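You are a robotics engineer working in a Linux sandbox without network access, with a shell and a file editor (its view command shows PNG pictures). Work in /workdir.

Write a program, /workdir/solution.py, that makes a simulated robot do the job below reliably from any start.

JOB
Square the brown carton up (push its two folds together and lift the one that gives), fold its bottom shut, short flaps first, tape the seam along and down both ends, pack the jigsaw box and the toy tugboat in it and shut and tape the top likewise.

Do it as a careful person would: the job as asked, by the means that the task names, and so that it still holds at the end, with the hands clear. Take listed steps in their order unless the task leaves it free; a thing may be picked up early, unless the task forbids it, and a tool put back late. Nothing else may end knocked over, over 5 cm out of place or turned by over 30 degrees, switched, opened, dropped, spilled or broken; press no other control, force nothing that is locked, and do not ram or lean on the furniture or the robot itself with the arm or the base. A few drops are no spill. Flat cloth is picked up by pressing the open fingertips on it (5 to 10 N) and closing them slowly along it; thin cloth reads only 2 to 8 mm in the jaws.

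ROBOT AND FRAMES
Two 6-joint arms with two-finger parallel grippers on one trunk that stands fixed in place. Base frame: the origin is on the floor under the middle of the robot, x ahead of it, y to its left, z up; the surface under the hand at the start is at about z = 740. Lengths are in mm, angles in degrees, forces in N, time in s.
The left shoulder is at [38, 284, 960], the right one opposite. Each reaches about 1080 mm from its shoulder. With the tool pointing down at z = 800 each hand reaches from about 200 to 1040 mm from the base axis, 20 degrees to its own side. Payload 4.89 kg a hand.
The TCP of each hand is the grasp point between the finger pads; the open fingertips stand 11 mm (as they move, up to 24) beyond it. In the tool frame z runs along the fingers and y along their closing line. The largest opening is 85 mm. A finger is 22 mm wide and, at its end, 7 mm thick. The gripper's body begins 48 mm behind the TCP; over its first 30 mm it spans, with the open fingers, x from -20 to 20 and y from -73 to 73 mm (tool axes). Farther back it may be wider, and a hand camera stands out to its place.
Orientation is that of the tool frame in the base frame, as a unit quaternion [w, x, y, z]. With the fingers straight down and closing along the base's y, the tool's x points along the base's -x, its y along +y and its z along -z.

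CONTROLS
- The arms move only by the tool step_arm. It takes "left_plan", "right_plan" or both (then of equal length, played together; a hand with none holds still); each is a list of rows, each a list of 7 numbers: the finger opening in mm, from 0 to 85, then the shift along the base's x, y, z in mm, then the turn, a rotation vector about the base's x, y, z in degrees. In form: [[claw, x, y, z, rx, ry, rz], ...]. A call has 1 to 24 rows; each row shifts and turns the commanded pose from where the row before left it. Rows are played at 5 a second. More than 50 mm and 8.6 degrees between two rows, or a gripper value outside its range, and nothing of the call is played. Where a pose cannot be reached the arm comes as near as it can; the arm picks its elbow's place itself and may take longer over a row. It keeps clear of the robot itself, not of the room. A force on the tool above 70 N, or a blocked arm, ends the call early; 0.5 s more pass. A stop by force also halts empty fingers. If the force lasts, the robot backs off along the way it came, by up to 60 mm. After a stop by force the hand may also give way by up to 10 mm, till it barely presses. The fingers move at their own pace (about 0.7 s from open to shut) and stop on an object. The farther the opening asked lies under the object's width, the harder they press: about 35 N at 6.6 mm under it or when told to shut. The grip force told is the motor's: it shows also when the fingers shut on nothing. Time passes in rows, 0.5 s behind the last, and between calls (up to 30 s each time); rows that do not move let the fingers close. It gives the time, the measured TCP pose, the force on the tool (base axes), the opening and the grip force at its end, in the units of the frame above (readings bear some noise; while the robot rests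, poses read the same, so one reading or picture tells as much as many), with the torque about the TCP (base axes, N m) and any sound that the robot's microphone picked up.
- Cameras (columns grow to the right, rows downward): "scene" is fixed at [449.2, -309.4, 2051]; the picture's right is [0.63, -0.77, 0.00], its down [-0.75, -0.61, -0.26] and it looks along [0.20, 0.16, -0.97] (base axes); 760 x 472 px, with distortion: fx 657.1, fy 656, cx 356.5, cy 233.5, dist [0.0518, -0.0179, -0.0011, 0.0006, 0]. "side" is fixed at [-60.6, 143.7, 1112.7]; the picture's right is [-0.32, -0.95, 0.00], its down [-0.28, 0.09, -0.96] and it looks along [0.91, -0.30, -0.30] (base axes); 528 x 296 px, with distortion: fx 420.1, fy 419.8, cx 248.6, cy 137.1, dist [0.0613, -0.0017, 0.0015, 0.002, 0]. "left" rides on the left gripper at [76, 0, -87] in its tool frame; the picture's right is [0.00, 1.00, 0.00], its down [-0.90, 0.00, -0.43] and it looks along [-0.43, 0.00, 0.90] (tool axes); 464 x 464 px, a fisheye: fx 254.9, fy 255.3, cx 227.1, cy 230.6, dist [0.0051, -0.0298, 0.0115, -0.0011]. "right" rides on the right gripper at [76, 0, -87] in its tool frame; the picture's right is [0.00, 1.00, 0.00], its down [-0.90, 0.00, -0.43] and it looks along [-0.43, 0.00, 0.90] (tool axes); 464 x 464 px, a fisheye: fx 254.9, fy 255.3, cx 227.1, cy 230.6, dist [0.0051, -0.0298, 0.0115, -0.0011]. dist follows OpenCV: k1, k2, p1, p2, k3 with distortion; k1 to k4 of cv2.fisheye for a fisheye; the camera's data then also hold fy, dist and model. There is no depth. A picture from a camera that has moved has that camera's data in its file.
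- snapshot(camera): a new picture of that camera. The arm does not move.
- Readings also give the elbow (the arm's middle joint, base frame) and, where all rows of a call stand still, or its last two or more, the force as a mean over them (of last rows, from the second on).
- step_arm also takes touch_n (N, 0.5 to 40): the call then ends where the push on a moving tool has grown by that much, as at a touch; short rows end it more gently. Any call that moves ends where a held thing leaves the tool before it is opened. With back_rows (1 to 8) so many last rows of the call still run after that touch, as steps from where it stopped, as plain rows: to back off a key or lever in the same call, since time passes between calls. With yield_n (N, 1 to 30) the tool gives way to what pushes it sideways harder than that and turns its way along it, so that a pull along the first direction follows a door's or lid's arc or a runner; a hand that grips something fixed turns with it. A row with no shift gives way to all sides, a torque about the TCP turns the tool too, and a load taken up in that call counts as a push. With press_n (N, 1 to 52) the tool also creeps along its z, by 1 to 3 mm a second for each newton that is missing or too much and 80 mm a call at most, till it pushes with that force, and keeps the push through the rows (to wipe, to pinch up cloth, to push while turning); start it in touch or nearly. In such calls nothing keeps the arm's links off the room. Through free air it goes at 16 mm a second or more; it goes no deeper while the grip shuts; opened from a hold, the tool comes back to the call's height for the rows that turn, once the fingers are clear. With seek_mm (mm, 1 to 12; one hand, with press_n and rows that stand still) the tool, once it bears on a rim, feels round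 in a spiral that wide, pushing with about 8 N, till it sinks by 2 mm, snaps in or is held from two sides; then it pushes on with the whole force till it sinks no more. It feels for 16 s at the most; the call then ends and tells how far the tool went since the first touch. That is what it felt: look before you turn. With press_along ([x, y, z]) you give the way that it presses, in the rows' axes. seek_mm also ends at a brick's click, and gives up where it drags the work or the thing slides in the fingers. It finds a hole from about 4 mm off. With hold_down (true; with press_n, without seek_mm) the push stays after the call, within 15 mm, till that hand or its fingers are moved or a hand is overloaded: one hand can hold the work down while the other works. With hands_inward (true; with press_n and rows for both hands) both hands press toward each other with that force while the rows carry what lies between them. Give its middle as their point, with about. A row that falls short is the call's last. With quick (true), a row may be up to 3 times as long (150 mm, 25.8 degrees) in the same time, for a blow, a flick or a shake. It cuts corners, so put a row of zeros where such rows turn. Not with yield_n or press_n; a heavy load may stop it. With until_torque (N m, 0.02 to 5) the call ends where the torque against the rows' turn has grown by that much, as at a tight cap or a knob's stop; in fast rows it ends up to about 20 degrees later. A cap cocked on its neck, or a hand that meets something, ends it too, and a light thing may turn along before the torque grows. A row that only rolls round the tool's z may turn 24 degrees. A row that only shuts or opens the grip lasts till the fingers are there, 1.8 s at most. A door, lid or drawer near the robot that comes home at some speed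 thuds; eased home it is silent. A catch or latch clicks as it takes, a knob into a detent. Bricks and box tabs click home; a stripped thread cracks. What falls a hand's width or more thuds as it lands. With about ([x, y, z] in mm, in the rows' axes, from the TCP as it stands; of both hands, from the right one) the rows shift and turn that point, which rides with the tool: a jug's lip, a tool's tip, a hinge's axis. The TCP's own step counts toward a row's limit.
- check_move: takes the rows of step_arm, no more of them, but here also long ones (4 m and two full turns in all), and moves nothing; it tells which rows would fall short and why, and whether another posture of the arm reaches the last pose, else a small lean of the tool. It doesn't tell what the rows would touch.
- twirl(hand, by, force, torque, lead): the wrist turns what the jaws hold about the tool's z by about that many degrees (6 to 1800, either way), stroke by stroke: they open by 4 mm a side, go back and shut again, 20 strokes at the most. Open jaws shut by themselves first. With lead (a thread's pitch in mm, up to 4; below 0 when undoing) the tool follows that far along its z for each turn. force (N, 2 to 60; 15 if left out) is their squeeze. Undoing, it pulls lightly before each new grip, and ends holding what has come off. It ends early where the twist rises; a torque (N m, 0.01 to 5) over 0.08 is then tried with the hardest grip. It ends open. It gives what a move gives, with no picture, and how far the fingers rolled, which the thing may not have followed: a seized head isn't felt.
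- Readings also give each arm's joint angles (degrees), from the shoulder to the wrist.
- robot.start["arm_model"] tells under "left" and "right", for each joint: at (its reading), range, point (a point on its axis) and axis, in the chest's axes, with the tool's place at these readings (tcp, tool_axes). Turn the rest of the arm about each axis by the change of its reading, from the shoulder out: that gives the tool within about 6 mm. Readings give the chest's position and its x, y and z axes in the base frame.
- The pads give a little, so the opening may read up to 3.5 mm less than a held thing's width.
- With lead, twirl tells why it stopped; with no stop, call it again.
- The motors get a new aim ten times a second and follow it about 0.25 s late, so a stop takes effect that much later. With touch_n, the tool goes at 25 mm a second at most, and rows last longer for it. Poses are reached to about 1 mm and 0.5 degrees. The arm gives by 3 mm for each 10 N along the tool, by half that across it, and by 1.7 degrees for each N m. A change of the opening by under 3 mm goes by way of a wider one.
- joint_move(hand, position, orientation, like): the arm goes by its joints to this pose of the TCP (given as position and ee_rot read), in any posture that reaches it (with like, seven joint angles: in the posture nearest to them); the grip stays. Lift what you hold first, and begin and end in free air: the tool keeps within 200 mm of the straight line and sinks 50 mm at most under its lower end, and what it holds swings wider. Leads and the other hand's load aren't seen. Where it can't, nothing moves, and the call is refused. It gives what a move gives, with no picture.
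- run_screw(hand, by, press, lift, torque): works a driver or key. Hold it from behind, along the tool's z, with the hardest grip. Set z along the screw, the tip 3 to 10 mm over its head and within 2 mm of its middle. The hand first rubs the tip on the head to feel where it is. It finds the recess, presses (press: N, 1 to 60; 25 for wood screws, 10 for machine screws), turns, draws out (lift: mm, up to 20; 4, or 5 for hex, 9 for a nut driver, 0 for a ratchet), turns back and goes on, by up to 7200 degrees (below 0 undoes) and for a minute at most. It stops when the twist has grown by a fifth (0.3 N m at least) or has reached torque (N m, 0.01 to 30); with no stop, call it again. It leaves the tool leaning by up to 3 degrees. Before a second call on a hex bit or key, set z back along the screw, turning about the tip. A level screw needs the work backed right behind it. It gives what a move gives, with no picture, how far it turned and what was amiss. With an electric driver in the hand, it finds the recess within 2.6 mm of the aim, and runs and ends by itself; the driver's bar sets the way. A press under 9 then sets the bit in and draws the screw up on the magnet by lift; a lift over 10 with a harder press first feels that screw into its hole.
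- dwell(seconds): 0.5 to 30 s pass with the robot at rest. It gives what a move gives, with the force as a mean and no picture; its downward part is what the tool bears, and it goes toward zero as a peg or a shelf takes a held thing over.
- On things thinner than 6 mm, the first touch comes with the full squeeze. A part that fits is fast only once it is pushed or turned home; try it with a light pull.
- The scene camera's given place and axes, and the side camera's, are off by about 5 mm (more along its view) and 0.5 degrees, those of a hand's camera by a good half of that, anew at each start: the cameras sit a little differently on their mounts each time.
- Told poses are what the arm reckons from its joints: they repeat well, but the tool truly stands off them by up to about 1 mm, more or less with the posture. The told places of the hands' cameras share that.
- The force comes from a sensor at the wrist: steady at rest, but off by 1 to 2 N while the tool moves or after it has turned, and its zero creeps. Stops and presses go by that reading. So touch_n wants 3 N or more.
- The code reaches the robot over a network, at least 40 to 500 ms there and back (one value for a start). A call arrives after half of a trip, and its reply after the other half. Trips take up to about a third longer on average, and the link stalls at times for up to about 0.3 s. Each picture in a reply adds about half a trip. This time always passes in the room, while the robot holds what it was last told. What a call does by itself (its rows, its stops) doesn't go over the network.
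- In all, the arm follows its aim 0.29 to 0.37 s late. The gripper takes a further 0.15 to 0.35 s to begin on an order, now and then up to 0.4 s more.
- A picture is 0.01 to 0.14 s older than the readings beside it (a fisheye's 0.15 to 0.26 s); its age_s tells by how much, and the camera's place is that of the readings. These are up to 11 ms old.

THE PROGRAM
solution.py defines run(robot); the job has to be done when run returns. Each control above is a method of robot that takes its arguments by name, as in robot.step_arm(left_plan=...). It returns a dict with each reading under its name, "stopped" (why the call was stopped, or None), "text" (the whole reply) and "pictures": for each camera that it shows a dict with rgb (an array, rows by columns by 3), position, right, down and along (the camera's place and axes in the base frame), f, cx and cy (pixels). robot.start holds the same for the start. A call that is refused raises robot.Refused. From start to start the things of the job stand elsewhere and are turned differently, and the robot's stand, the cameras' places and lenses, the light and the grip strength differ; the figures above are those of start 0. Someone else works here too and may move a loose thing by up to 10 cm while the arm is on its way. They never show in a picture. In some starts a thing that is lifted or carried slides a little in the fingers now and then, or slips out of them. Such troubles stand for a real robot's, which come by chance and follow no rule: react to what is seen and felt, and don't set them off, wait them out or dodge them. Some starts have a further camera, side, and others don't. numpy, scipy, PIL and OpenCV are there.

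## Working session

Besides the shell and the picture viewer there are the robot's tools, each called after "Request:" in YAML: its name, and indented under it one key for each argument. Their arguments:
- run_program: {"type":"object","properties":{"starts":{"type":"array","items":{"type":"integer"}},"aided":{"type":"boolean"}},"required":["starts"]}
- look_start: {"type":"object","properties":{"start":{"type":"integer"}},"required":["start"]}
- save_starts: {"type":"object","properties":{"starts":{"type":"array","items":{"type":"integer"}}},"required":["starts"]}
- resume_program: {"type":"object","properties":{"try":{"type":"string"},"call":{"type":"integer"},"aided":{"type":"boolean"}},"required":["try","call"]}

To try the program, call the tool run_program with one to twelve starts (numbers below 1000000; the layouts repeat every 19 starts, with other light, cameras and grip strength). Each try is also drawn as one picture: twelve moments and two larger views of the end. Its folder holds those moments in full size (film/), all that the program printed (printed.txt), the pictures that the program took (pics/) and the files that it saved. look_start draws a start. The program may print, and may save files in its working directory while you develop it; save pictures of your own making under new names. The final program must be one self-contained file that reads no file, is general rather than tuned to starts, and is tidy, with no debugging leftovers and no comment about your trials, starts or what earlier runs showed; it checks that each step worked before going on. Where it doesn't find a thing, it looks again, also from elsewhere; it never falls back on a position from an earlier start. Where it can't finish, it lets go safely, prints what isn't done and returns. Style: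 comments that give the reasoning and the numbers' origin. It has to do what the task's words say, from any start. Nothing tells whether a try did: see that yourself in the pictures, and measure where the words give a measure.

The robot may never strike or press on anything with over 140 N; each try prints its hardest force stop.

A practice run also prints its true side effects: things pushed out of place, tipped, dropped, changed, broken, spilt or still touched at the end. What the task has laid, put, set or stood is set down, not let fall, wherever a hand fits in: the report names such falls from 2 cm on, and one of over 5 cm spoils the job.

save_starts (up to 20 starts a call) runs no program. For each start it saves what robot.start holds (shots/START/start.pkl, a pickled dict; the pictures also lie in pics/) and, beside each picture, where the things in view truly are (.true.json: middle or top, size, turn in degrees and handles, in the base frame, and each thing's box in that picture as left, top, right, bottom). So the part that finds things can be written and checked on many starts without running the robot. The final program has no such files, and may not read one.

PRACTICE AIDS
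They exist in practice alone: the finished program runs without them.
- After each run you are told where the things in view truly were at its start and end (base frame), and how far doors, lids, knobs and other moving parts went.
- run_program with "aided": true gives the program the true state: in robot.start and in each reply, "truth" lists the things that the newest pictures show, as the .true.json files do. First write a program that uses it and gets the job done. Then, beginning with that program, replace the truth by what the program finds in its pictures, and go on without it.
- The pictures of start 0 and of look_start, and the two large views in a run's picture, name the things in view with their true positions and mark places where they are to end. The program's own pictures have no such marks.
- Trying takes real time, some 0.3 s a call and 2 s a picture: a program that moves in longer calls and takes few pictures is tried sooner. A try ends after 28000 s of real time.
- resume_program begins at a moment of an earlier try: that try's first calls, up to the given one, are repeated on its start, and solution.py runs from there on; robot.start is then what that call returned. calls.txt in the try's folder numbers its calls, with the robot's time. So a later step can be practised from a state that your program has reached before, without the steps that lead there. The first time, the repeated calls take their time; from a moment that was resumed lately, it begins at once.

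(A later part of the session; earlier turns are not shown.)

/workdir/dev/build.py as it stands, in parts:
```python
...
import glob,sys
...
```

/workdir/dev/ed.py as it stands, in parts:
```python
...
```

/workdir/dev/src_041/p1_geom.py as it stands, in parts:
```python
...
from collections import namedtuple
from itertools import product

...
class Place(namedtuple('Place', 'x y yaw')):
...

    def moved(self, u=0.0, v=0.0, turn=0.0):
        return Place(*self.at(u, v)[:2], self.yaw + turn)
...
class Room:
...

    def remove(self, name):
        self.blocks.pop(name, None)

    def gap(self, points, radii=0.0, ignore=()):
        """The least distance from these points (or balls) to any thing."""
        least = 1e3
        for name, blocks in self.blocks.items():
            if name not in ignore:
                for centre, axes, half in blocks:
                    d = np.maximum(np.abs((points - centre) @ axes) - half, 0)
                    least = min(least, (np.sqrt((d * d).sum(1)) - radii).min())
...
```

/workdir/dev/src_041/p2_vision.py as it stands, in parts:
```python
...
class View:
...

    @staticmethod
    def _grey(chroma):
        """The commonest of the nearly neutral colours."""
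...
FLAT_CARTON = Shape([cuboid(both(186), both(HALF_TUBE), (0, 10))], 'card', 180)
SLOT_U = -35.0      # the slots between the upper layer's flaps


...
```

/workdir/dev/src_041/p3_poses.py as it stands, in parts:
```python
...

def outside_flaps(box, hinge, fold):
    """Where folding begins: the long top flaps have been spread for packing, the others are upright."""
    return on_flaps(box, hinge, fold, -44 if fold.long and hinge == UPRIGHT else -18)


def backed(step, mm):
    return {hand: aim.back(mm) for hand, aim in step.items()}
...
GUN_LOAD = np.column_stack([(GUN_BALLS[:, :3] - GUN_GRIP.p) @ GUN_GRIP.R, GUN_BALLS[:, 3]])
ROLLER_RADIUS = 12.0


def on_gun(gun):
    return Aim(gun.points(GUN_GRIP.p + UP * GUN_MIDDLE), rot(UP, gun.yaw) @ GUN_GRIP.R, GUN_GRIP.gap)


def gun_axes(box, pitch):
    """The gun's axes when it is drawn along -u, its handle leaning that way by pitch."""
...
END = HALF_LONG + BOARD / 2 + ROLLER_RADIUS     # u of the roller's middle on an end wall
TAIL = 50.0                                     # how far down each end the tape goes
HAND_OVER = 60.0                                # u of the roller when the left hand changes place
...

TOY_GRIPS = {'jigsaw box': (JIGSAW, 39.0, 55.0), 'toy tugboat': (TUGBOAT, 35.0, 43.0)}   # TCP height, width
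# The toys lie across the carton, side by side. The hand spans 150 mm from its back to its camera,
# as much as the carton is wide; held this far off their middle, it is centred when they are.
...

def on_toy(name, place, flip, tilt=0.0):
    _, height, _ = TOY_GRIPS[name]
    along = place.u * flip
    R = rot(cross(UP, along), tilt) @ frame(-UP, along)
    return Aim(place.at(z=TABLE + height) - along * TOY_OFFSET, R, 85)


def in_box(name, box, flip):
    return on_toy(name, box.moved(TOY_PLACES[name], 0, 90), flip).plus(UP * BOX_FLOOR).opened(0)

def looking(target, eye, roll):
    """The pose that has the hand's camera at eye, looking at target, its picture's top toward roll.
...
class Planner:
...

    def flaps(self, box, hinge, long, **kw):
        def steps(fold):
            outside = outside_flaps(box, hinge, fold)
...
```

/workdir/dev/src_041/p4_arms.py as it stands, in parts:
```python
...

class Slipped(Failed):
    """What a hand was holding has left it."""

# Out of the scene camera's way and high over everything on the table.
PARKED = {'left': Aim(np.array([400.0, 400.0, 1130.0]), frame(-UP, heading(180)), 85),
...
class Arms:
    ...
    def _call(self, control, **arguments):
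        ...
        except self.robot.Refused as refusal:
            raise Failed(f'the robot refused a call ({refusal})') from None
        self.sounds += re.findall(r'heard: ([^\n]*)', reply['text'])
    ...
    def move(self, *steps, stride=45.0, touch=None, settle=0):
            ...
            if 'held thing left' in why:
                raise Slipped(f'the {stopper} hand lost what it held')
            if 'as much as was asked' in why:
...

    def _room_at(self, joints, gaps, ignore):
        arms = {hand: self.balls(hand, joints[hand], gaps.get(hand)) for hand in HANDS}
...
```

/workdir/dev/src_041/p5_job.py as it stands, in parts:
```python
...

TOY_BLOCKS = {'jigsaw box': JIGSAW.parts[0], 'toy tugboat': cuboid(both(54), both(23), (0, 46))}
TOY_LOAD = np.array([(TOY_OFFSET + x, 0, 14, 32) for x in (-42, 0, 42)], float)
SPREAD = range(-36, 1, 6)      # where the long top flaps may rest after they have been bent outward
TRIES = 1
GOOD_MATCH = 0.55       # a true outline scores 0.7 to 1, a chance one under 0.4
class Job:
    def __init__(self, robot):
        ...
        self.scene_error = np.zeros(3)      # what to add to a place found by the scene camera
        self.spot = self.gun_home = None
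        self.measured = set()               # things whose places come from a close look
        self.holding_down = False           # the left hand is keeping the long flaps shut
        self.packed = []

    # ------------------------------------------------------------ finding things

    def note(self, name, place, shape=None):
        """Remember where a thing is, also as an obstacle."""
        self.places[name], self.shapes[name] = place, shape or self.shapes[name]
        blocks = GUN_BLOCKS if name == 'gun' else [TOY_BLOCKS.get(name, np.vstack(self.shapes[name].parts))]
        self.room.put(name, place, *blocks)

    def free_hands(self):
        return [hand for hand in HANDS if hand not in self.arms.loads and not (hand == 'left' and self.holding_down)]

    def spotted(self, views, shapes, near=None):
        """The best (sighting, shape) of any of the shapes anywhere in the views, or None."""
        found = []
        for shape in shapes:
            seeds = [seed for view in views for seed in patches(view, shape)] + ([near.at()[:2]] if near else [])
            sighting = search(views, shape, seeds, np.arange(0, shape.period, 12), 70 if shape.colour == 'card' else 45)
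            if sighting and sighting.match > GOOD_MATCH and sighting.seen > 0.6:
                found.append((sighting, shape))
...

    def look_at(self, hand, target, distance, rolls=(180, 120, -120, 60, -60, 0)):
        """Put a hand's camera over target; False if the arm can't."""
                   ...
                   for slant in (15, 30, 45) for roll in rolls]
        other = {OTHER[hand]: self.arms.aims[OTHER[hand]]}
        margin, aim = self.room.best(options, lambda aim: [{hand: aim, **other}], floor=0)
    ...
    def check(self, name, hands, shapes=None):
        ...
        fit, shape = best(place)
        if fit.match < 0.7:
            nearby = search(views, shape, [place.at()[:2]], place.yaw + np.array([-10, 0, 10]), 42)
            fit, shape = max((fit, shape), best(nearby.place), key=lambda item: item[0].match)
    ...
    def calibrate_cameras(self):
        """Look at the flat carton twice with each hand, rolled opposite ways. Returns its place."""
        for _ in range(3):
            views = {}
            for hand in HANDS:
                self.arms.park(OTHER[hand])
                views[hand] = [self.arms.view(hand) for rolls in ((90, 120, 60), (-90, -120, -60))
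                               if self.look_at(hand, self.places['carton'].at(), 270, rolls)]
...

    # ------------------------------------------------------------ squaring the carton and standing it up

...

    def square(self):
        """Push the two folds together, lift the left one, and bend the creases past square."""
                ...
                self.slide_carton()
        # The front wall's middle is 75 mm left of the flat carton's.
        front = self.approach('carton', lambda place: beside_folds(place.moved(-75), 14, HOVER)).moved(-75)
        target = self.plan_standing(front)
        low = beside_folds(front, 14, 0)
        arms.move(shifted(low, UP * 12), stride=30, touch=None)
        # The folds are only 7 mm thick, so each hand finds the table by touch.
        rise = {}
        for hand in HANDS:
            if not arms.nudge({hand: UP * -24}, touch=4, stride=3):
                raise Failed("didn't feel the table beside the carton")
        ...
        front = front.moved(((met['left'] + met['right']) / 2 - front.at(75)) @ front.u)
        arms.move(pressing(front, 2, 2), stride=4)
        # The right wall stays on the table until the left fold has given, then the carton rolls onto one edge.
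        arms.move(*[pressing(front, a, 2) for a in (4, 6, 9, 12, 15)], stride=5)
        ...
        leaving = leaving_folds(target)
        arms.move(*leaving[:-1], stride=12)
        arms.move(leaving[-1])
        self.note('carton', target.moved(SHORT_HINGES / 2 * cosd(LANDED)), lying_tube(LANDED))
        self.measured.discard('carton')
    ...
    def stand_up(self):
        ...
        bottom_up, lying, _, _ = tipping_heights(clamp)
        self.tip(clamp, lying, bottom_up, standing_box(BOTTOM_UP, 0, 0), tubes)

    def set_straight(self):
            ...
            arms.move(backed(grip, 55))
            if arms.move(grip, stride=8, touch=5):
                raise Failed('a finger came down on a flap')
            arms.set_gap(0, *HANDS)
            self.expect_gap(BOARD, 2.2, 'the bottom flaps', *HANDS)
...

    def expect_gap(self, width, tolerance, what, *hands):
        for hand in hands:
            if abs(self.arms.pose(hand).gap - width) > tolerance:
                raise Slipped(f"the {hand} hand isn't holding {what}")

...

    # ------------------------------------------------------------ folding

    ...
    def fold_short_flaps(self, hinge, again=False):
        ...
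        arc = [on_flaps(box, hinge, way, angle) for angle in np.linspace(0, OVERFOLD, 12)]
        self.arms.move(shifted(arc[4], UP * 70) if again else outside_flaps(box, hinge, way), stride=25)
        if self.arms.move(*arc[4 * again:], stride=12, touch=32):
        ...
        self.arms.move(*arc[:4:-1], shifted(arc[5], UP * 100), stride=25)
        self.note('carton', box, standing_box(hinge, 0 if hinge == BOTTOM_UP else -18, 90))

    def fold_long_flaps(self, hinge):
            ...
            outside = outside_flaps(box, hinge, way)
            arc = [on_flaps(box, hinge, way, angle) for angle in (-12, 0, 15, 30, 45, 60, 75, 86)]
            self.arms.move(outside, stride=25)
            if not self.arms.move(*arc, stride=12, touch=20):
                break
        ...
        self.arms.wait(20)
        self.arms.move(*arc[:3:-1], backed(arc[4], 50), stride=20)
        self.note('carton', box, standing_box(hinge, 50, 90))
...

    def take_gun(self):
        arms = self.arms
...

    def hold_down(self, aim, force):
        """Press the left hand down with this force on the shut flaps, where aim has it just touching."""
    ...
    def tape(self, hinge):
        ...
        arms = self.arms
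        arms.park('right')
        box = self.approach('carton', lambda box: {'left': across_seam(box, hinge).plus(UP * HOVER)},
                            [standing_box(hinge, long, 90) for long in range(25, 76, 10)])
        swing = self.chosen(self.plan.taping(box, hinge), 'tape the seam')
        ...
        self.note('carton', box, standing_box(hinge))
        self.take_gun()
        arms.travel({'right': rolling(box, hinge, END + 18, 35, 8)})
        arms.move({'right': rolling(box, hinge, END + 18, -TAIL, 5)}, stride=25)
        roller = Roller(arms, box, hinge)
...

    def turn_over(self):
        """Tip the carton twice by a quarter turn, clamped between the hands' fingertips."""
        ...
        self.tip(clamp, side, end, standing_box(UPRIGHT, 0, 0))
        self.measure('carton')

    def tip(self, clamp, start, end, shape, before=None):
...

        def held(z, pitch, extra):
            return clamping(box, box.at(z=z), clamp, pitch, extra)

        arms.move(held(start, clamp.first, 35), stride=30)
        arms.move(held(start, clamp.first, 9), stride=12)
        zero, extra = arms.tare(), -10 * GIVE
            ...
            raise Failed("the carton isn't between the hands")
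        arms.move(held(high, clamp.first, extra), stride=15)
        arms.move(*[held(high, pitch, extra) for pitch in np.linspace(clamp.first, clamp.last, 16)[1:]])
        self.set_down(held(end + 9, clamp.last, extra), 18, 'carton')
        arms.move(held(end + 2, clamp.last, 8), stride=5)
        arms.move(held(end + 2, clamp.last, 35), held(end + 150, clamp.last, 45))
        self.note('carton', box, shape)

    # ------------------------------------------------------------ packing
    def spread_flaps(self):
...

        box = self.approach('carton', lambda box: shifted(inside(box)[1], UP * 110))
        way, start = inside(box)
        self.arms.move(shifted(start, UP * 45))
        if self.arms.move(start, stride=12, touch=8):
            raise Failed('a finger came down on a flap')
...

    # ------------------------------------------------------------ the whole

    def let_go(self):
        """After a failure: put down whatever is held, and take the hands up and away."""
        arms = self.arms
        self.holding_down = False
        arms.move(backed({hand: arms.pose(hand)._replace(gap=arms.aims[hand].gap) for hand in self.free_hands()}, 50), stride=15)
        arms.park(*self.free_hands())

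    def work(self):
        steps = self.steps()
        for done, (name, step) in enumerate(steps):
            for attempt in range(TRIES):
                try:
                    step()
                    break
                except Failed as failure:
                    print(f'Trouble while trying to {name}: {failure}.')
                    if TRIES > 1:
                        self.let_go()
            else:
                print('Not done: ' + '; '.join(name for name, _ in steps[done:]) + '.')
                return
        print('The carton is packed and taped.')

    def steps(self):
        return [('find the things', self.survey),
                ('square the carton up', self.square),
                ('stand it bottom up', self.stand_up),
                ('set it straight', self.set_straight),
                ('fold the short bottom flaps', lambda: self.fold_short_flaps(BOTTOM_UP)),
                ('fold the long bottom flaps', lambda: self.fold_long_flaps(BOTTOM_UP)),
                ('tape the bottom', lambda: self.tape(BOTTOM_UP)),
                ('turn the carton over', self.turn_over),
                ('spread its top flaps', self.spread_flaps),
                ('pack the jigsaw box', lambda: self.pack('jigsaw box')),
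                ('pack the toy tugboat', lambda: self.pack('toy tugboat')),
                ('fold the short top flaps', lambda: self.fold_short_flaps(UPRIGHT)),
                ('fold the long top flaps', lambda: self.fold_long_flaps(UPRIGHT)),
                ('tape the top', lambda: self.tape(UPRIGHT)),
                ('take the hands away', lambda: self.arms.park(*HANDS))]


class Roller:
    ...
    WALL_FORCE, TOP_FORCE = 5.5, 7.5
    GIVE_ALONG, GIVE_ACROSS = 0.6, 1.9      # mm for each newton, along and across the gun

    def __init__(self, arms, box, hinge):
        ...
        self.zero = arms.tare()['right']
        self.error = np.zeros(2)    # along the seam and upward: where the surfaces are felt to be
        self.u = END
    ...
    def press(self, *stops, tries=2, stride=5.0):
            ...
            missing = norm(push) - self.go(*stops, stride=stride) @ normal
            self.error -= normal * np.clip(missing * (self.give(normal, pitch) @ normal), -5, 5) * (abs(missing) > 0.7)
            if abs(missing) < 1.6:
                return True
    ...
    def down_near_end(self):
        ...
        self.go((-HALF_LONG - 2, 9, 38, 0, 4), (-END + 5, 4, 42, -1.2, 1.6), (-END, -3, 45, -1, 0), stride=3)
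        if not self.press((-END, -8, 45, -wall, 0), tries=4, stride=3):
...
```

```bash
cd /workdir/dev; cp -r ../src src_041b; cat > ed1.py <<'E'
from ed import *
sub('p2_vision.py',[("SLOT_U = -35.0      # the slots between the upper layer's flaps\n","")])
sub('p1_geom.py',[('''    def moved(self, u=0.0''','''    def pose(self, aim):
        """The same for a hand's pose."""
        return aim._replace(p=self.points(aim.p), R=rot(UP, self.yaw) @ aim.R)

    def moved(self, u=0.0'''),
('''    def remove(self, name):
        self.blocks.pop(name, None)
''','''    def remove(self, name):
        self.blocks.pop(name, None)

    def with_thing(self, name, place, *blocks):
        """The room as it would be with one thing somewhere else."""
        room = Room()
        room.blocks, room.edges = dict(self.blocks), self.edges
        room.put(name, place, *blocks)
        return room
''')])
sub('p3_poses.py',[
(('def outside_flaps','def backed'),'''def outside_flaps(box, hinge, fold):
    """Where folding begins: the long top flaps have been spread for packing, the others are upright."""
    return on_flaps(box, hinge, fold, -48 if fold.long and hinge == UPRIGHT else -18)


'''),
(('def on_gun(gun)','def gun_axes'),'''def on_gun(gun):
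    return gun.pose(GUN_GRIP.plus(UP * GUN_MIDDLE))


'''),
("TAIL = 50.0 ","TAIL = 53.0 "),
(('def on_toy(','def in_box'),'''def on_toy(name, place, flip, tilt=0.0):
    _, height, width = TOY_GRIPS[name]
    along = heading(0) * flip
    return place.pose(Aim(UP * height - along * TOY_OFFSET, rot(cross(UP, along), tilt) @ frame(-UP, along), width + 26))


'''),
('''def looking(target''','''# Ways to drag a thing over the table: a pose in its own frame, and the width that the fingers pinch.
# With no width, two fingertips press on its top; rubber grips better than the table does.
Hold = namedtuple('Hold', 'aim width')
ORIGIN = Place(0, 0, 0)


def presses(points, gap, leans):
    return [Hold(touching(np.array(point, float), frame(-UP * cosd(lean) - out * sind(lean), -out), gap), None)
            for lean in leans for point in points for out in map(heading, range(0, 360, 15))]


def toy_pinches(name):
    return [Hold(on_toy(name, ORIGIN, flip, tilt).plus(UP * (-TABLE - 8)), TOY_GRIPS[name][2] - 1)
            for tilt in (30, -30, 45, 58) for flip in (1, -1)]


HOLDS = {'carton': presses([(u, 0, 10) for u in (0, -50, 50)], 85, (10, 25, 40)),
         'gun': [Hold(GUN_GRIP.plus([-back, 0, GUN_MIDDLE]), HANDLE) for back in (50, 80)]
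         + presses([GUN_HUB + UP * 2 * GUN_MIDDLE], 40, (45, 60)),
         'jigsaw box': toy_pinches('jigsaw box') + presses([(0, 0, 40)], 30, (30, 45, 60)),
         'toy tugboat': toy_pinches('toy tugboat')}


def dragging(start, goal, hand, hold):
    return [{hand: start.toward(goal, k).pose(hold.aim)} for k in np.linspace(0, 1, 5)]


def hovering(step):
    """Where the hand's camera sees what the fingers are about to touch."""
    return {hand: aim.opened(85).back(90).plus(UP * 35) for hand, aim in step.items()}


def looking(target'''),
("ROLLER_RADIUS = 12.0\n","ROLLER_RADIUS, HANDLE = 12.0, 22.0\n"),
('''    def flaps(self, box, hinge, long, **kw):''','''    def taking_gun(self, gun):
        grip = {'right': on_gun(gun)}
        return self.room.margin([hovering(grip), grip, shifted(grip, UP * 80)], ignore=('gun',))

    def taking_toy(self, name, place):
        """(margin, (hand, which way round))"""
        def steps(way):
            grip = {way[0]: on_toy(name, place, way[1])}
            return [hovering(grip), grip]
        return self.room.best(product(HANDS, (1, -1)), steps, ignore=(name,))

    def drag(self, name, start, goal):
        """(margin, (hand, hold)) to drag a thing from start to goal."""
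        def steps(way):
            path = dragging(start, goal, *way)
            return [hovering(path[0]), path[0], path[2], path[4], hovering(path[4])]
        ways = [(hand, hold) for hold in HOLDS[name] for hand in HANDS]
        return self.room.best(ways, steps, enough=15, floor=0, ignore=(name,))

    def nearer(self, name, start, room_at):
        """The least move of a thing that gives room to work on it: room_at(place) tells how much."""
        footprint = np.vstack([cuboid(*np.linspace(block.min(0), block.max(0), 7).T[:2], (10,)) for block in BLOCKS[name]])

        def free(place):
            # It may overhang the table's edge as long as its middle part doesn't.
            return min(self.room.gap(place.points(footprint), ignore=(name,)) - 12,
                       self.room.inside(place.points(footprint * 0.65)))

        least = min(0, free(start))
        moves = sorted(product(range(-200, 201, 20), range(-200, 201, 20), (0, -10, 10, -20, 20, -40, 40, -60, 60)),
                       key=lambda move: np.hypot(move[0], move[1]) + 2 * abs(move[2]))
        for wanted in (20, 5):
            goals = (start.moved(*move) for move in moves)
            goals = (goal for goal in goals if free(goal) > 0 and room_at(goal) > wanted
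                     and all(free(start.toward(goal, k)) >= least for k in (0.25, 0.5, 0.75)))
            for goal in islice(goals, 40):
                if self.drag(name, start, goal)[1]:
                    return goal
        raise Failed(f"the {name} can't be brought within reach")

    def flaps(self, box, hinge, long, **kw):'''),
('''# The toys lie across''','''BLOCKS = {'carton': FLAT_CARTON.parts, 'gun': GUN_BLOCKS, 'jigsaw box': JIGSAW.parts,
          'toy tugboat': [cuboid(both(54), both(23), (0, 46))]}
# The toys lie across'''),
])
sub('p1_geom.py',[("from itertools import product","from itertools import islice, product")])
sub('p4_arms.py',[
('''    def _room_at(''','''    def give_up_aims(self):
        """From here on, move from where the hands really are."""
        self.wait(0.5)
        self.aims = {hand: self.pose(hand)._replace(gap=self.aims[hand].gap) for hand in HANDS}

    def _room_at('''),
])
sub('p5_job.py',[
(("TOY_BLOCKS =","TOY_LOAD"),""),
("TRIES = 1","TRIES = 3"),
("SPREAD = range(-36, 1, 6)  ","SPREAD = range(-36, -5, 6) "),
(("        self.spot = self.gun_home = None","    # ---"),'''        self.spot = None                    # where the carton is to stand
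        self.gun_home = None                # where the gun lay before it was first touched
        self.measured = set()               # things whose places come from a close look
        self.taken = {}                     # for each hand with the gun or a toy: (name, grip on the table)
        self.clamped = False                # the carton is between the hands
        self.holding_down = False           # the left hand is keeping the long flaps shut
        self.again = False                  # the step in hand has failed before
        self.turning = None                 # the clamp with which the carton is turned over

'''),
('''        blocks = GUN_BLOCKS if name == 'gun' else [TOY_BLOCKS.get(name, np.vstack(self.shapes[name].parts))]
        self.room.put(name, place, *blocks)''','''        self.room.put(name, place, *([np.vstack(self.shapes[name].parts)] if name == 'carton' else BLOCKS[name]))'''),
(("    def look_at(","        other = {"),'''    def look_at(self, hand, target, distance, rolls=(180, 120, -120, 60, -60, 0), side=None, slants=(15, 30, 45)):
        """Put a hand's camera over target, slanting toward side or else the arm's base; False if it can't."""
        toward = unit((arm_base(hand)[1] - target) * [1, 1, 0])
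        side = toward if side is None else side
        options = [looking(target, target + distance * (UP * cosd(slant) + side * sind(slant)), rot(UP, roll) @ toward)
                   for slant in slants for roll in rolls]
'''),
("        if fit.match < 0.7:\n            nearby","        if fit.match < 0.85:\n            nearby"),
('''    @staticmethod
    def chosen''','''    def confirm(self, name, hands):
        """A last look before a thing is touched, in case it was moved while the hands came down."""
        place = self.places[name]
        if not self.check(name, hands) or place.distance(self.places[name]) > 9:
            self.measured.discard(name)
            raise Failed(f"the {name} isn't where it was")

    @staticmethod
    def chosen'''),
(("    # ------------------------------------------------------------ squaring","    def square("),'''    # ------------------------------------------------------------ handling things

    def descend(self, step, what, touch=5):
        """The last of the way to step, slowly enough to stop at anything that is met."""
        if self.arms.move(step, stride=10, touch=touch, settle=1):
            raise Failed(f'a finger came down on {what}')

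    def expect_gap(self, width, tolerance, what, *hands):
        for hand in hands:
            if abs(self.arms.pose(hand).gap - width) > tolerance:
                raise Failed(f"the {hand} hand isn't holding {what}")

    def set_down(self, above, depth, name):
        """Lower what the hands hold from the step above, by depth at most, until it rests."""
        self.arms.move(above, stride=20)
        if not self.arms.move(shifted(above, UP * -depth), stride=3, touch=3):
            raise Failed(f"didn't feel the {name} touch down")
        for hand in above:
            self.arms.loads.pop(hand, None)

    def reach_for(self, name, hand, aim_at, short=0):
        """Bring an open hand to aim_at(the thing's place), or so many mm short of it; returns that pose."""
        self.arms.park(*set(self.free_hands()) - {hand})
        step = {hand: aim_at(self.approach(name, lambda place: hovering({hand: aim_at(place)})))}
        if name == 'gun':
            self.gun_home = self.gun_home or self.places['gun']
        near = shifted(step, UP * short)
        self.arms.move(backed(near, 50))
        self.descend(near, f'the {name}', 4)
        self.confirm(name, [hand])
        return step[hand]

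    def pick_up(self, name, hand, aim_at, width, load):
        grip = self.reach_for(name, hand, aim_at)
        self.arms.set_gap(0, hand)
        self.expect_gap(width, 4, f'the {name}', hand)
        self.arms.loads[hand], self.taken[hand] = load, (name, grip)
        self.room.remove(name)
        self.arms.nudge({hand: UP * 80}, stride=20, settle=1)

    def put_back(self, hand):
        """Lay the gun or a toy down where it was picked up."""
        arms, (name, grip) = self.arms, self.taken[hand]
        arms.travel({hand: grip.opened(0).plus(UP * 80)})
        # If it has turned in the fingers it touches early, and is pressed level again.
        arms.move({hand: grip.opened(0).plus(UP * 10)}, stride=10, touch=14)
        arms.nudge({hand: UP * -20}, stride=3, touch=3)
        del arms.loads[hand], self.taken[hand]
        self.note(name, self.places[name])
        self.measured.discard(name)
        arms.set_gap(grip.gap, hand)
        arms.move({hand: arms.aims[hand].back(60)}, hovering({hand: arms.aims[hand]}), settle=1)

    def drag(self, name, goal):
        """Slide a thing over the table to goal."""
        arms = self.arms
        way = self.plan.drag(name, self.places[name], goal)[1]
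        if way is None:
            raise Failed(f"neither hand can drag the {name}")
        hand, hold = way
        aim = self.reach_for(name, hand, lambda place: place.pose(hold.aim), 0 if hold.width else 15)
        if hold.width:
            arms.set_gap(0, hand)
            self.expect_gap(hold.width, 4, f'the {name}', hand)
            press = UP * 0
        elif arms.move({hand: aim.plus(UP * -12)}, touch=4, stride=4):
            press = UP * (arms.aims[hand].p[2] - aim.p[2] - 3)      # about 9 N more
        else:
            raise Failed(f"didn't feel the {name} under the fingers")
        path = dragging(self.places[name], goal, hand, hold)
        arms.move(*[{hand: step[hand].plus(press).opened(arms.aims[hand].gap)} for step in path], stride=8)
        self.note(name, goal)
        self.measured.discard(name)
        clear = shifted(path[-1], UP * (0 if hold.width else 15))
        arms.move(clear, stride=10)
        arms.move(backed(clear, 50), hovering(path[-1]), settle=1)
        if not self.check(name, [hand]):
            self.find(name)

    def fetch(self, name, room_at):
        """If there is no room to work on a thing where it lies, drag it to where there is."""
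        for _ in range(4):
            if room_at(self.places[name]) < 0 and name not in self.measured:
                self.measure(name)
            if room_at(self.places[name]) >= 0:
                return
            self.drag(name, self.plan.nearer(name, self.places[name], room_at))
        raise Failed(f"the {name} doesn't come within reach")

    # ------------------------------------------------------------ squaring the carton and standing it up

'''),
('''        for _ in range(3):
            if self.plan.squaring(self.places['carton'].moved(-75)) < 0:
                self.slide_carton()
        # The front wall's middle is 75 mm left of the flat carton's.
''','''        # The front wall's middle is 75 mm left of the flat carton's.
        self.fetch('carton', lambda place: self.plan.squaring(place.moved(-75)))
'''),
('''        arms.move(shifted(low, UP * 12), stride=30, touch=None)
''','''        arms.move(shifted(low, UP * 16), stride=30, settle=1)
        self.confirm('carton', HANDS)
'''),
("UP * -24}, touch=4","UP * -28}, touch=4"),
('''        arms.move(pressing(front, 2, 2), stride=4)
''','''        self.clamped = True
        arms.move(pressing(front, 2, 2), stride=4)
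'''),
('''        arms.move(*leaving[:-1], stride=12)
''','''        arms.move(*leaving[:-1], stride=12)
        self.clamped = False
'''),
('''            if arms.move(grip, stride=8, touch=5):
                raise Failed('a finger came down on a flap')
            arms.set_gap(0, *HANDS)''','''            self.descend(grip, 'a flap')
            arms.set_gap(0, *HANDS)'''),
(("    def expect_gap(self, width, tolerance, what, *hands):\n        for hand in hands:\n            if abs(self.arms.pose(hand).gap - width) > tolerance:\n                raise Slipped","    # ------------------------------------------------------------ folding"),""),
(("        self.arms.move(shifted(arc[4], UP * 70) if again","        self.note('carton', box, standing_box(hinge, 0 if"),'''        self.descend(shifted(arc[4], UP * 70) if again else outside_flaps(box, hinge, way), 'a flap', 12)
        if self.arms.move(*arc[4 * again:9], stride=12, touch=32):
            raise Failed("the short flaps don't go down")
        # A toy that lies high may stop them early; holding them twice as long makes up for it in part.
        for _ in range(1 + self.arms.move(*arc[9:], stride=12, touch=25)):
            self.arms.wait(28)
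        self.arms.move(*arc[9:4:-1], shifted(arc[5], UP * 100), stride=25)
'''),
("standing_box(hinge, 0 if hinge == BOTTOM_UP else -18, 90)","standing_box(hinge, 0 if hinge == BOTTOM_UP else -24, 90)"),
('''            arc = [on_flaps(box, hinge, way, angle) for angle in (-12, 0, 15, 30, 45, 60, 75, 86)]
            self.arms.move(outside, stride=25)
            if not self.arms.move(*arc, stride=12, touch=20):''','''            arc = [on_flaps(box, hinge, way, angle) for angle in (-30, -15, 0, 15, 30, 45, 60, 75, 86)]
            self.descend(outside, 'a flap', 8)
            if not self.arms.move(*arc[hinge == BOTTOM_UP:], stride=12, touch=20):'''),
("self.arms.move(*arc[:3:-1], backed(arc[4], 50), stride=20)","self.arms.move(*arc[:4:-1], backed(arc[5], 50), stride=20)"),
(("    def take_gun(","    def hold_down("),'''    def room_for_gun(self, place):
        """Room to take the gun from place, and to work on the carton while it lies there."""
        margin = self.plan.taking_gun(place)
        if margin > 0 and place != self.places['gun']:
            planner = Planner(self.room.with_thing('gun', place, *GUN_BLOCKS))
            margin = min(margin, 15 + planner.spot_margin(self.places['carton'], -15))
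        return margin

    def gun_in_hand(self):
        """Where the right hand's camera sees the middle of the gun's red hub, from where it should be."""
        view, hand = self.arms.view('right'), self.arms.pose('right')
        disc = cuboid(range(-50, 51, 2), range(-50, 51, 2), (0,))
        disc = disc[np.linalg.norm(disc, axis=1) < 50]
        points = hand.p + (GUN_HUB + UP * GUN_MIDDLE + disc - GUN_GRIP.p) @ GUN_GRIP.R @ hand.R.T
        red = np.nan_to_num(view.sample('red', points[None])[0])
        return red @ disc / max(red.sum(), 1) if red.sum() > 300 else np.full(3, np.inf)

    def bring_gun(self, goal):
        """Pick up the gun and take it to goal, with a new grip if it slides in the fingers on the way."""
        for _ in range(3):
            self.pick_up('gun', 'right', on_gun, HANDLE, GUN_LOAD)
            self.arms.travel({'right': goal})
            # The roller is twice as far from the fingers as the hub, and has to be within 10 mm of the seam.
            if norm(self.gun_in_hand()) < 9:
                return
            self.expect_gap(HANDLE, 4, 'the gun', 'right')
            self.put_back('right')
        raise Failed('the gun keeps sliding in the fingers')

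    def return_gun(self):
        """If the gun had to be dragged nearer, drag it back."""
        for _ in range(4):
            gun, home = self.places['gun'], self.gun_home
            if gun.distance(home) < 25 and abs(wrap(gun.yaw - home.yaw)) < 14:
                return
            self.drag('gun', home._replace(yaw=gun.yaw + wrap(home.yaw - gun.yaw)))
        raise Failed("the gun doesn't get back to its place")

'''),
('''        arms.park('right')
        box = self.approach('carton', lambda box: {'left': across_seam(box, hinge).plus(UP * HOVER)},
                            [standing_box(hinge, long, 90) for long in range(25, 76, 10)])''','''        self.fetch('gun', self.room_for_gun)
        arms.park('right')
        box = self.approach('carton', lambda box: {'left': across_seam(box, hinge).plus(UP * HOVER)},
                            [standing_box(hinge, long, 90) for long in range(30, 91, 12)])'''),
('''        self.take_gun()
        arms.travel({'right': rolling(box, hinge, END + 18, 35, 8)})
''','''        self.bring_gun(rolling(box, hinge, END + 18, 35, 8))
'''),
('''        self.holding_down = False
        self.put_gun_back()
''','''        self.holding_down = False
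        self.put_back('right')
        if not self.check('gun', ['right']):
            self.find('gun')
        self.check_tape(hinge)

    def check_tape(self, hinge):
        """Look at each end of the carton from outside: tape has to show down it and along the seam."""
        box = self.places['carton']
        for end in (1, -1):
            seam = box.points(cuboid(end * np.linspace(0, 98, 12), both(8), (hinge + 4 - TABLE,)))
            tail = box.points(cuboid((end * (HALF_LONG + 2),), both(8), hinge - TABLE - np.linspace(14, 32, 6)))
            for hand in HANDS[::-end]:
                self.arms.park(OTHER[hand])
                if self.look_at(hand, box.at(end * 90, 0, hinge), 230, side=end * box.u, slants=(40, 30)):
                    view = self.arms.view(hand)
                    for part, points in (('along the seam', seam), ('down an end', tail)):
                        if (view.sample('tape', points[None]) < 0.5).mean() > 0.3:
                            raise Failed(f'there is no tape {part}')
                    break
'''),
(("    def turn_over(","        def held("),'''    def tip_on_side(self):
        """The carton is turned over by two quarter turns, clamped between the hands' fingertips."""
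        clamp = self.turning = self.chosen(self.plan.turning_over(self.places['carton']), 'turn the carton over')
        start, side, _, _ = tipping_heights(clamp)
        self.tip(clamp, start, side, [standing_box(BOTTOM_UP)], on_its_side(clamp))

    def tip_upright(self):
        _, side, end, _ = tipping_heights(self.turning)
        self.tip(self.turning, side, end, [on_its_side(self.turning)], standing_box(UPRIGHT, 0, 0))

    def tip(self, clamp, start, end, before, after):
        """A quarter turn that takes the walls' middle from height start to end; before and after are shapes."""
        arms, high = self.arms, tipping_heights(clamp)[3]
        if self.again:      # it may have been put down on either face
            self.measure('carton', before + [after])
            if self.shapes['carton'] is after:
                return
        box = self.approach('carton', lambda box: clamping(box, box.at(z=start + 130), clamp, clamp.first, 35), before)

'''),
("self.tip(clamp, lying, bottom_up, standing_box(BOTTOM_UP, 0, 0), tubes)","self.tip(clamp, lying, bottom_up, tubes, standing_box(BOTTOM_UP, 0, 0))"),
("        arms.move(held(start, clamp.first, 35), stride=30)\n","        self.descend(held(start, clamp.first, 35), 'the carton', 12)\n"),
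("        arms.move(held(high, clamp.first, extra), stride=15)\n","        self.clamped = True\n        arms.move(held(high, clamp.first, extra), stride=15)\n"),
("        arms.move(held(end + 2, clamp.last, 8), stride=5)\n","        arms.move(held(end + 2, clamp.last, 8), stride=5)\n        self.clamped = False\n"),
("        self.note('carton', box, shape)\n","        self.note('carton', box, after)\n"),
("        box = self.approach('carton', lambda box: shifted(inside(box)[1], UP * 110))","        self.measure('carton')\n        box = self.approach('carton', lambda box: shifted(inside(box)[1], UP * 110))"),
(("        if self.arms.move(start, stride=12, touch=8)","    # ------------------------------------------------------------ the whole"),'''        self.descend(start, 'a flap', 8)
        # They spring back by half.
        arc = [on_flaps(box, UPRIGHT, way, angle, outward=True) for angle in (-10, -25, -40, -54)]
        self.arms.move(*arc, stride=10)
        self.arms.move(*arc[-2::-1], start, shifted(start, UP * 70), stride=20)
        self.note('carton', box, standing_box(UPRIGHT, -24, 0))

    def in_carton(self, name, hand):
        """Whether a hand that is over the carton sees a toy's colour in it, on a third of the boat's area."""
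        floor = self.places['carton'].points(cuboid(range(-100, 101, 5), range(-70, 71, 5), (35,)))
        return np.nansum(self.arms.view(hand).sample(self.shapes[name].colour, floor[None])) * 25 > 1200

    def pack(self, name):
        arms, width = self.arms, TOY_GRIPS[name][2] - 1
        # A toy that has slipped from the fingers may have fallen into the carton.
        if self.again and self.look_at('left', self.places['carton'].at(), 330) and self.in_carton(name, 'left'):
            self.room.remove(name)
            return

        def lowering(box, flip):
            inside = in_box(name, box, flip)
            return [{hand: inside.plus(UP * 205)}, {hand: inside}]

        self.fetch(name, lambda place: self.plan.taking_toy(name, place)[0])
        hand, flip = self.plan.taking_toy(name, self.places[name])[1]
        self.pick_up(name, hand, lambda place: on_toy(name, place, flip), width, TOY_LOAD)
        flip = self.chosen(self.room.best((1, -1), lambda flip: lowering(self.places['carton'], flip)), f'pack the {name}')
        box = self.approach('carton', lambda box: lowering(box, flip)[0], [standing_box(UPRIGHT, long, 0) for long in SPREAD])
        over, inside = lowering(box, flip)
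        self.expect_gap(width, 4, f'the {name}', hand)
        arms.move(over)
        # It touches early if it has slid down or turned in the fingers.
        if not arms.move(shifted(inside, UP * 12), stride=10, touch=7):
            self.set_down(shifted(inside, UP * 12), 26, name)
        elif arms.aims[hand].p[2] > inside[hand].p[2] + 30:
            raise Failed(f"the {name} doesn't go into the carton")
        arms.loads.pop(hand, None)
        del self.taken[hand]
        arms.set_gap(width + 13, hand)
        arms.move({hand: over[hand].opened(width + 13)}, stride=25, settle=1)
        if not self.in_carton(name, hand):
            raise Failed(f"the {name} doesn't show in the carton")

'''),
(("    def let_go(","    def steps("),'''    def let_go(self):
        """After a failure: put down whatever is held, and take the hands up and away."""
        arms = self.arms
        arms.give_up_aims()
        for hand in [hand for hand in self.taken if arms.pose(hand).gap < 10]:
            name, _ = self.taken.pop(hand)
            print(f'The {name} has slipped from the fingers.')
            del arms.loads[hand]
            self.note(name, self.places[name])
            self.measured.discard(name)
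        if self.clamped or set(arms.loads) - set(self.taken):       # the carton
            arms.loads = {}
            drop = np.clip(min(arms.aims[hand].p[2] for hand in HANDS) - TABLE - 25, 0, 80)
            arms.nudge({hand: UP * -drop for hand in HANDS}, stride=5, touch=4)
            if self.clamped:
                across = unit((arms.aims['left'].p - arms.aims['right'].p) * [1, 1, 0])
                arms.nudge({'left': across * 25, 'right': across * -25}, stride=5)
        self.clamped = self.holding_down = False
        self.measured.discard('carton')
        steps = [{}, {}]
        for hand, aim in arms.aims.items():
            if hand not in self.taken:
                steps[0][hand] = aim.opened(aim.gap or min(85, arms.pose(hand).gap + 20))
                steps[1][hand] = steps[0][hand].back(np.clip(TABLE + 300 - aim.p[2], 0, 90))
            elif self.taken[hand][0] == 'gun':      # away from the carton first, which parts the tape
                roller = aim.p + aim.R @ ((GUN_ROLLER - GUN_GRIP.p) @ GUN_GRIP.R)
                steps[0][hand] = aim.plus(40 * unit(roller - self.places['carton'].at(z=TABLE + 60)))
                steps[1][hand] = steps[0][hand].plus(UP * 40)
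            else:
                steps[1][hand] = aim.plus(UP * max(0, TABLE + 250 - aim.p[2]))
        for step in filter(None, steps):
            arms.move(step, stride=15)
        for hand in list(self.taken):
            self.put_back(hand)
        arms.park(*HANDS)

    def attempt(self, name, step):
        """Do a step, starting it anew if it fails. False if it can't be done."""
        for tried in range(TRIES):
            self.again = tried > 0
            try:
                step()
                return True
            except Failed as failure:
                print(f'Trouble while trying to {name}: {failure}.')
            for _ in range(2):
                try:
                    self.let_go()
                    break
                except Failed as failure:
                    print(f'Trouble while letting go: {failure}.')
        return False

    def work(self):
        steps = self.steps()
        for done, (name, step) in enumerate(steps):
            if not self.attempt(name, step):
                print('Not done: ' + '; '.join(name for name, _ in steps[done:]) + '.')
                return
        print('The carton is packed and taped.')

'''),
("                ('turn the carton over', self.turn_over),\n","                ('tip the carton on its side', self.tip_on_side),\n                ('tip it upright', self.tip_upright),\n"),
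("                ('take the hands away'","                ('put the tape gun back', self.return_gun),\n                ('take the hands away'"),
("    GIVE_ALONG, GIVE_ACROSS = 0.6, 1.9 ","    GIVE_ALONG, GIVE_ACROSS = 0.35, 1.9"),
("        self.error = np.zeros(2)    # along the seam and upward: where the surfaces are felt to be","        self.error = np.array([0, BOARD])   # along the seam and upward: where the surfaces are felt to be"),
("            self.error -= normal * np.clip(missing * (self.give(normal, pitch) @ normal), -5, 5) * (abs(missing) > 0.7)\n",
 "            # Friction makes the gun seem stiffer for small steps, so take only 0.7 of each.\n            self.error -= normal * np.clip(0.7 * missing * (self.give(normal, pitch) @ normal), -5, 5) * (abs(missing) > 0.7)\n"),
("        if not self.press((-END, -8, 45, -wall, 0), tries=4, stride=3):","        if not self.press((-END, -9, 45, -wall * 0.8, 0), tries=4, stride=3):"),
])
sub('p3_poses.py',[('''TOY_GRIPS = {''','''def on_its_side(clamp):
    """The carton with its bottom shut, after the first quarter turn from bottom up."""
    axis = np.array([0, 1.0, 0]) if clamp.long else np.array([1.0, 0, 0])
    turn = rot(axis * clamp.left_side, clamp.last - clamp.first)
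    return Shape([part @ turn.T + UP * (tipping_heights(clamp)[1] - TABLE) for part in panels(90, (90, 90))], 'card', 360)


TOY_GRIPS = {''')])
sub('p4_arms.py',[(("class Slipped","# Out of the scene"),""),("raise Slipped(","raise Failed(")])
E
python3 ed1.py && ./build.py && grep -n "Slipped\|packed\b\|ORIGIN" sol.py
cat > f1.py <<'E'
from lay import *
import sys
class R: pass
for i in map(int,sys.argv[1:]):
    r,d=room_of(i); rb=R(); rb.start=S=cam.start(i); job=Job(rb); job.room.blocks=r.blocks; job.room.edges=r.edges; P=job.plan
    job.note('carton',d['brown carton'],FLAT_CARTON); job.note('gun',d['red tape gun'],GUN); job.note('jigsaw box',d['jigsaw box'],JIGSAW); job.note('toy tugboat',d['toy tugboat'],TUGBOAT)
    def f(name,room_at):
        p=job.places[name]; m=room_at(p); t0=time.time()
        if m<0:
            try: g=P.nearer(name,p,room_at); mm,(h,ho)=P.drag(name,p,g); print(i,name,'m%.0f'%m,np.round(p),'->',np.round(g),'m%.0f'%room_at(g),'drag m%.0f'%mm,h,ho.width,np.round(ho.aim.p),'lean %.0f'%np.degrees(np.arccos(-ho.aim.R[2,2])),'%.0fs'%(time.time()-t0),flush=True); job.note(name,g)
            except Failed as e: print(i,e,'%.0fs'%(time.time()-t0))
    f('carton',lambda p:P.squaring(p.moved(-75)))
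    job.plan_standing(job.places['carton'].moved(-75)); job.note('carton',job.spot,standing_box(BOTTOM_UP,50,90)); print(i,'spot',np.round(job.spot),round(P.spot_margin(job.spot,-20)))
    f('gun',job.room_for_gun)
    job.note('carton',job.spot,standing_box(UPRIGHT,-24,0))
    for n in TOY_GRIPS: f(n,lambda p:P.taking_toy(n,p)[0])
E
timeout 500 python3 f1.py 0 8 10 16 5 13 17
```

```text
859:ORIGIN = Place(0, 0, 0)
868:    return [Hold(on_toy(name, ORIGIN, flip, tilt).plus(UP * (-TABLE - 8)), TOY_GRIPS[name][2] - 1)
1977:        print('The carton is packed and taped.')
0 carton m-1000 [ 767. -160.  -32.] -> [ 750. -149.  -52.] m21 drag m65 right None [-8.  0. 23.] lean 10 0s
0 spot [ 680. -114.  -20.] 27
8 carton m-1000 [ 821. -250.  -98.] -> [ 787. -205.  -98.] m21 drag m65 right None [-8.  0. 23.] lean 10 0sTraceback (most recent call last):
  File "/workdir/dev/f1.py", line 13, in <module>
    job.plan_standing(job.places['carton'].moved(-75)); job.note('carton',job.spot,standing_box(BOTTOM_UP,50,90)); print(i,'spot',np.round(job.spot),round(P.spot_margin(job.spot,-20)))
    ~~~~~~~~~~~~~~~~~^^^^^^^^^^^^^^^^^^^^^^^^^^^^^^^^^
  File "/workdir/dev/sol.py", line 1621, in plan_standing
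    for margin, spot in self.work_spots()[:4]:
                        ~~~~~~~~~~~~~~~^^
  File "/workdir/dev/sol.py", line 1615, in work_spots
    raise Failed('there is no room on the table to work on the carton')
sol.Failed: there is no room on the table to work on the carton
```

```bash
cd /workdir/dev; cat > ed2.py <<'E'
from ed import *
sub('p3_poses.py',[(('def on_toy(','def in_box'),'''def toy_grip(name, flip, tilt=0.0):
    """In the toy's own frame; flip tells toward which end the camera is."""
    _, height, width = TOY_GRIPS[name]
    along = heading(0) * flip
    return Aim(UP * height - along * TOY_OFFSET, rot(cross(UP, along), tilt) @ frame(-UP, along), width + 26)


def on_toy(name, place, flip):
    return place.pose(toy_grip(name, flip))


'''),("ORIGIN = Place(0, 0, 0)\n",""),("on_toy(name, ORIGIN, flip, tilt).plus(UP * (-TABLE - 8))","toy_grip(name, flip, tilt).plus(UP * -8)")])
E
python3 ed2.py; ./build.py; cat > s8.py <<'E'
from why import *
r,d,P=ex(8); print(d['leaflet'],r.edges)
res=[]
for x,y,yaw in product(range(600,860,20),range(-450,100,35),range(-40,31,10)):
    b=Place(x,y,yaw); m=P.spot_margin(b,-12)
    if m>-12: res.append((round(m),x,y,yaw))
res.sort(reverse=True); print(res[:14])
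b=Place(*res[0][1:])
print('foot',P.footing(b,114,79),'tapeU',P.taping(b,UPRIGHT,ignore=('carton',*TOY_GRIPS)),'tapeB',P.taping(b,BOTTOM_UP),'sf',P.flaps(b,BOTTOM_UP,False),'lf',P.flaps(b,BOTTOM_UP,True),P.flaps(b,UPRIGHT,True),P.flaps(b,UPRIGHT,False),P.turning_over(b))
im=np.array(cam.start(8)['pictures']['scene']['rgb']); V=View(cam.start(8)['pictures']['scene']); draw(im,V,standing_box(UPRIGHT),b)
for n,o in r.edges:
    for x,y in V.project(np.array([n*o+cross(UP,n)*k+UP*740 for k in range(-1500,1500,15)])): cv2.circle(im,(int(x),int(y)),1,(0,255,0),-1)
cv2.imwrite('/workdir/pics/a.png',im[...,::-1]); print(table_edges(V,d['brown carton'].at()))
E
timeout 300 python3 s8.py
```

```text
Place(x=np.float64(1104.2060974350352), y=np.float64(-264.7356893283668), yaw=-93) [(array([ 0.99862953, -0.05233596,  0.        ]), np.float64(648.5480168073477)), (array([-0.05233596, -0.99862953,  0.        ]), np.float64(-273.4168037316334))]
[]Traceback (most recent call last):
  File "/workdir/dev/s8.py", line 8, in <module>
    b=Place(*res[0][1:])
             ~~~^^^
IndexError: list index out of range
```

View /workdir/pics/a.png

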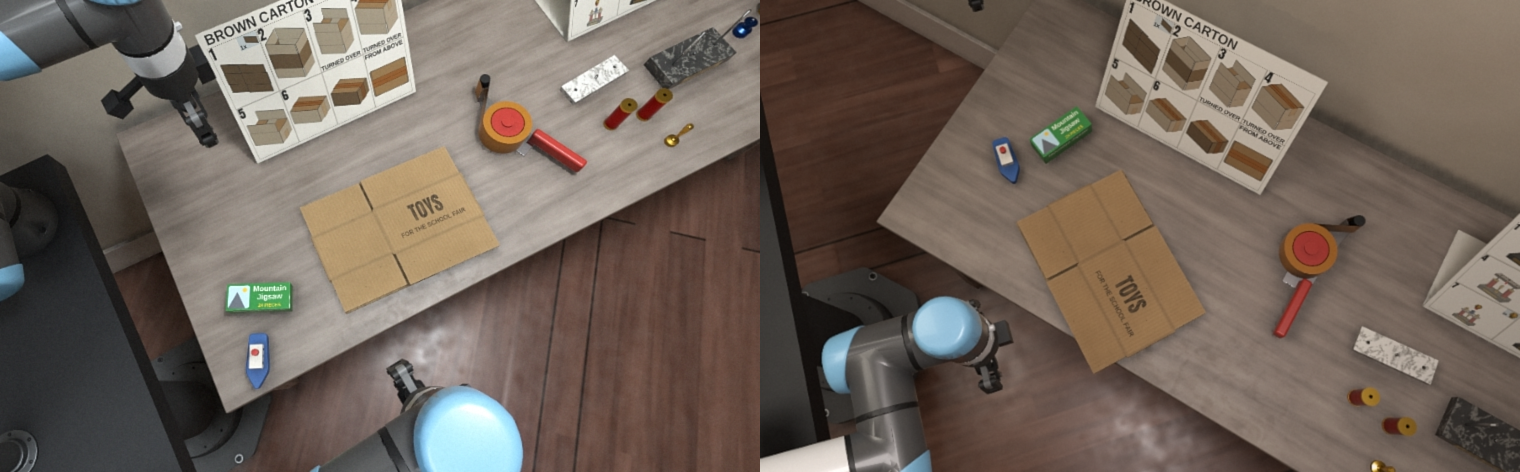

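```bash
cd /workdir/dev; cat > s8.py <<'E'
from why import *
r,d,P=ex(8)
def row(b): return [round(x) for x in (P.footing(b,114,79),P.taping(b,UPRIGHT,ignore=('carton',*TOY_GRIPS))[0],P.taping(b,BOTTOM_UP)[0],P.flaps(b,BOTTOM_UP,False)[0],P.flaps(b,BOTTOM_UP,True)[0],P.flaps(b,UPRIGHT,True)[0],P.flaps(b,UPRIGHT,False)[0],P.turning_over(b)[0])]
res=[]
for x,y,yaw in product(range(700,780,15),range(-350,0,50),range(-40,31,10)):
    b=Place(x,y,yaw)
    if P.footing(b,114,79)>-25: w=row(b); res.append((sorted(w)[1],min(w),x,y,yaw,w))
res.sort(reverse=True)
for x in res[:8]: print(x)
b=Place(*res[0][2:5])
im=np.array(cam.start(8)['pictures']['scene']['rgb']); V=View(cam.start(8)['pictures']['scene']); draw(im,V,standing_box(UPRIGHT),b)
for n,o in r.edges:
    for x,y in V.project(np.array([n*o+cross(UP,n)*k+UP*740 for k in range(-1500,1500,15)])): cv2.circle(im,(int(x),int(y)),1,(0,255,0),-1)
cv2.imwrite('/workdir/pics/a.png',im[...,::-1]); print(table_edges(V,d['brown carton'].at()))
r.v=4; P.flaps(b,UPRIGHT,True); r.v=1; P.taping(b,UPRIGHT,ignore=('carton',*TOY_GRIPS))
E
timeout 400 python3 s8.py
```

```text
(9, -1000, 760, -150, -20, [10, 36, 36, 10, 9, 60, 10, -1000])
(-1, -1000, 760, -50, -30, [0, 36, 36, 15, -1, 36, 28, -1000])
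(-3, -85, 745, -50, -10, [-3, 36, 36, -85, 138, 87, 0, 0])
(-5, -1000, 745, -150, -20, [-5, 32, 36, 10, 29, 80, 10, -1000])
(-6, -1000, 745, -200, -20, [-2, 36, 36, -6, 0, 50, -1, -1000])
(-8, -67, 730, -250, 0, [-3, 10, 28, -67, 71, 93, -8, 36])
(-8, -1000, 745, -100, -20, [-8, 36, 35, 10, 53, 105, 27, -1000])
(-10, -40, 730, -200, -10, [-10, 17, 27, -40, 81, 105, -1, 15])
[(array([-0.05233596, -0.99862953,  0.        ]), np.float64(-288.01777916420076)), (array([ 0.99862953, -0.05233596,  0.        ]), np.float64(392.53559097373477))]
  0 l q[14, 56, 37, 90, 65, -97] j60 tab243 obs164 self360 r q[-10, 22, 98, 124, 65, -79] j166 tab243 obs265 self288 aa283
  1 l q[15, 58, 43, 98, 65, -95] j80 tab184 obs134 self356 r q[-8, 27, 99, 133, 66, -76] j167 tab184 obs236 self285 aa228
  2 l q[21, 61, 40, 101, 65, -89] j69 tab171 obs148 self358 r q[0, 34, 93, 135, 67, -68] j170 tab171 obs269 self295 aa57
  0 r q[-6, 45, 63, 127, 48, -71] j114 tab247 obs128 self335
  1 l q[33, 46, 74, 139, 94, 12] j182 tab168 obs388 self322 r q[-5, 40, 61, 122, 49, -70] j116 tab331 obs161 self338 aa180
  2 r q[1, 22, 103, 168, 57, -69] j142 tab299 obs276 self281 aa16
  3 l q[33, 44, 73, 136, 94, 12] j182 tab193 obs393 self323 aa7
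  4 l q[19, 70, 19, 88, 60, -91] j12 tab191 obs250 self371 aa17
  5 l q[19, 70, 23, 92, 60, -91] j20 tab161 obs237 self369 aa14
  6 r q[15, 10, 133, 200, 72, -63] j72 tab258 obs447 self185 aa94
  7 r q[18, 23, 137, 221, 76, -65] j60 tab186 obs442 self167 aa101
```

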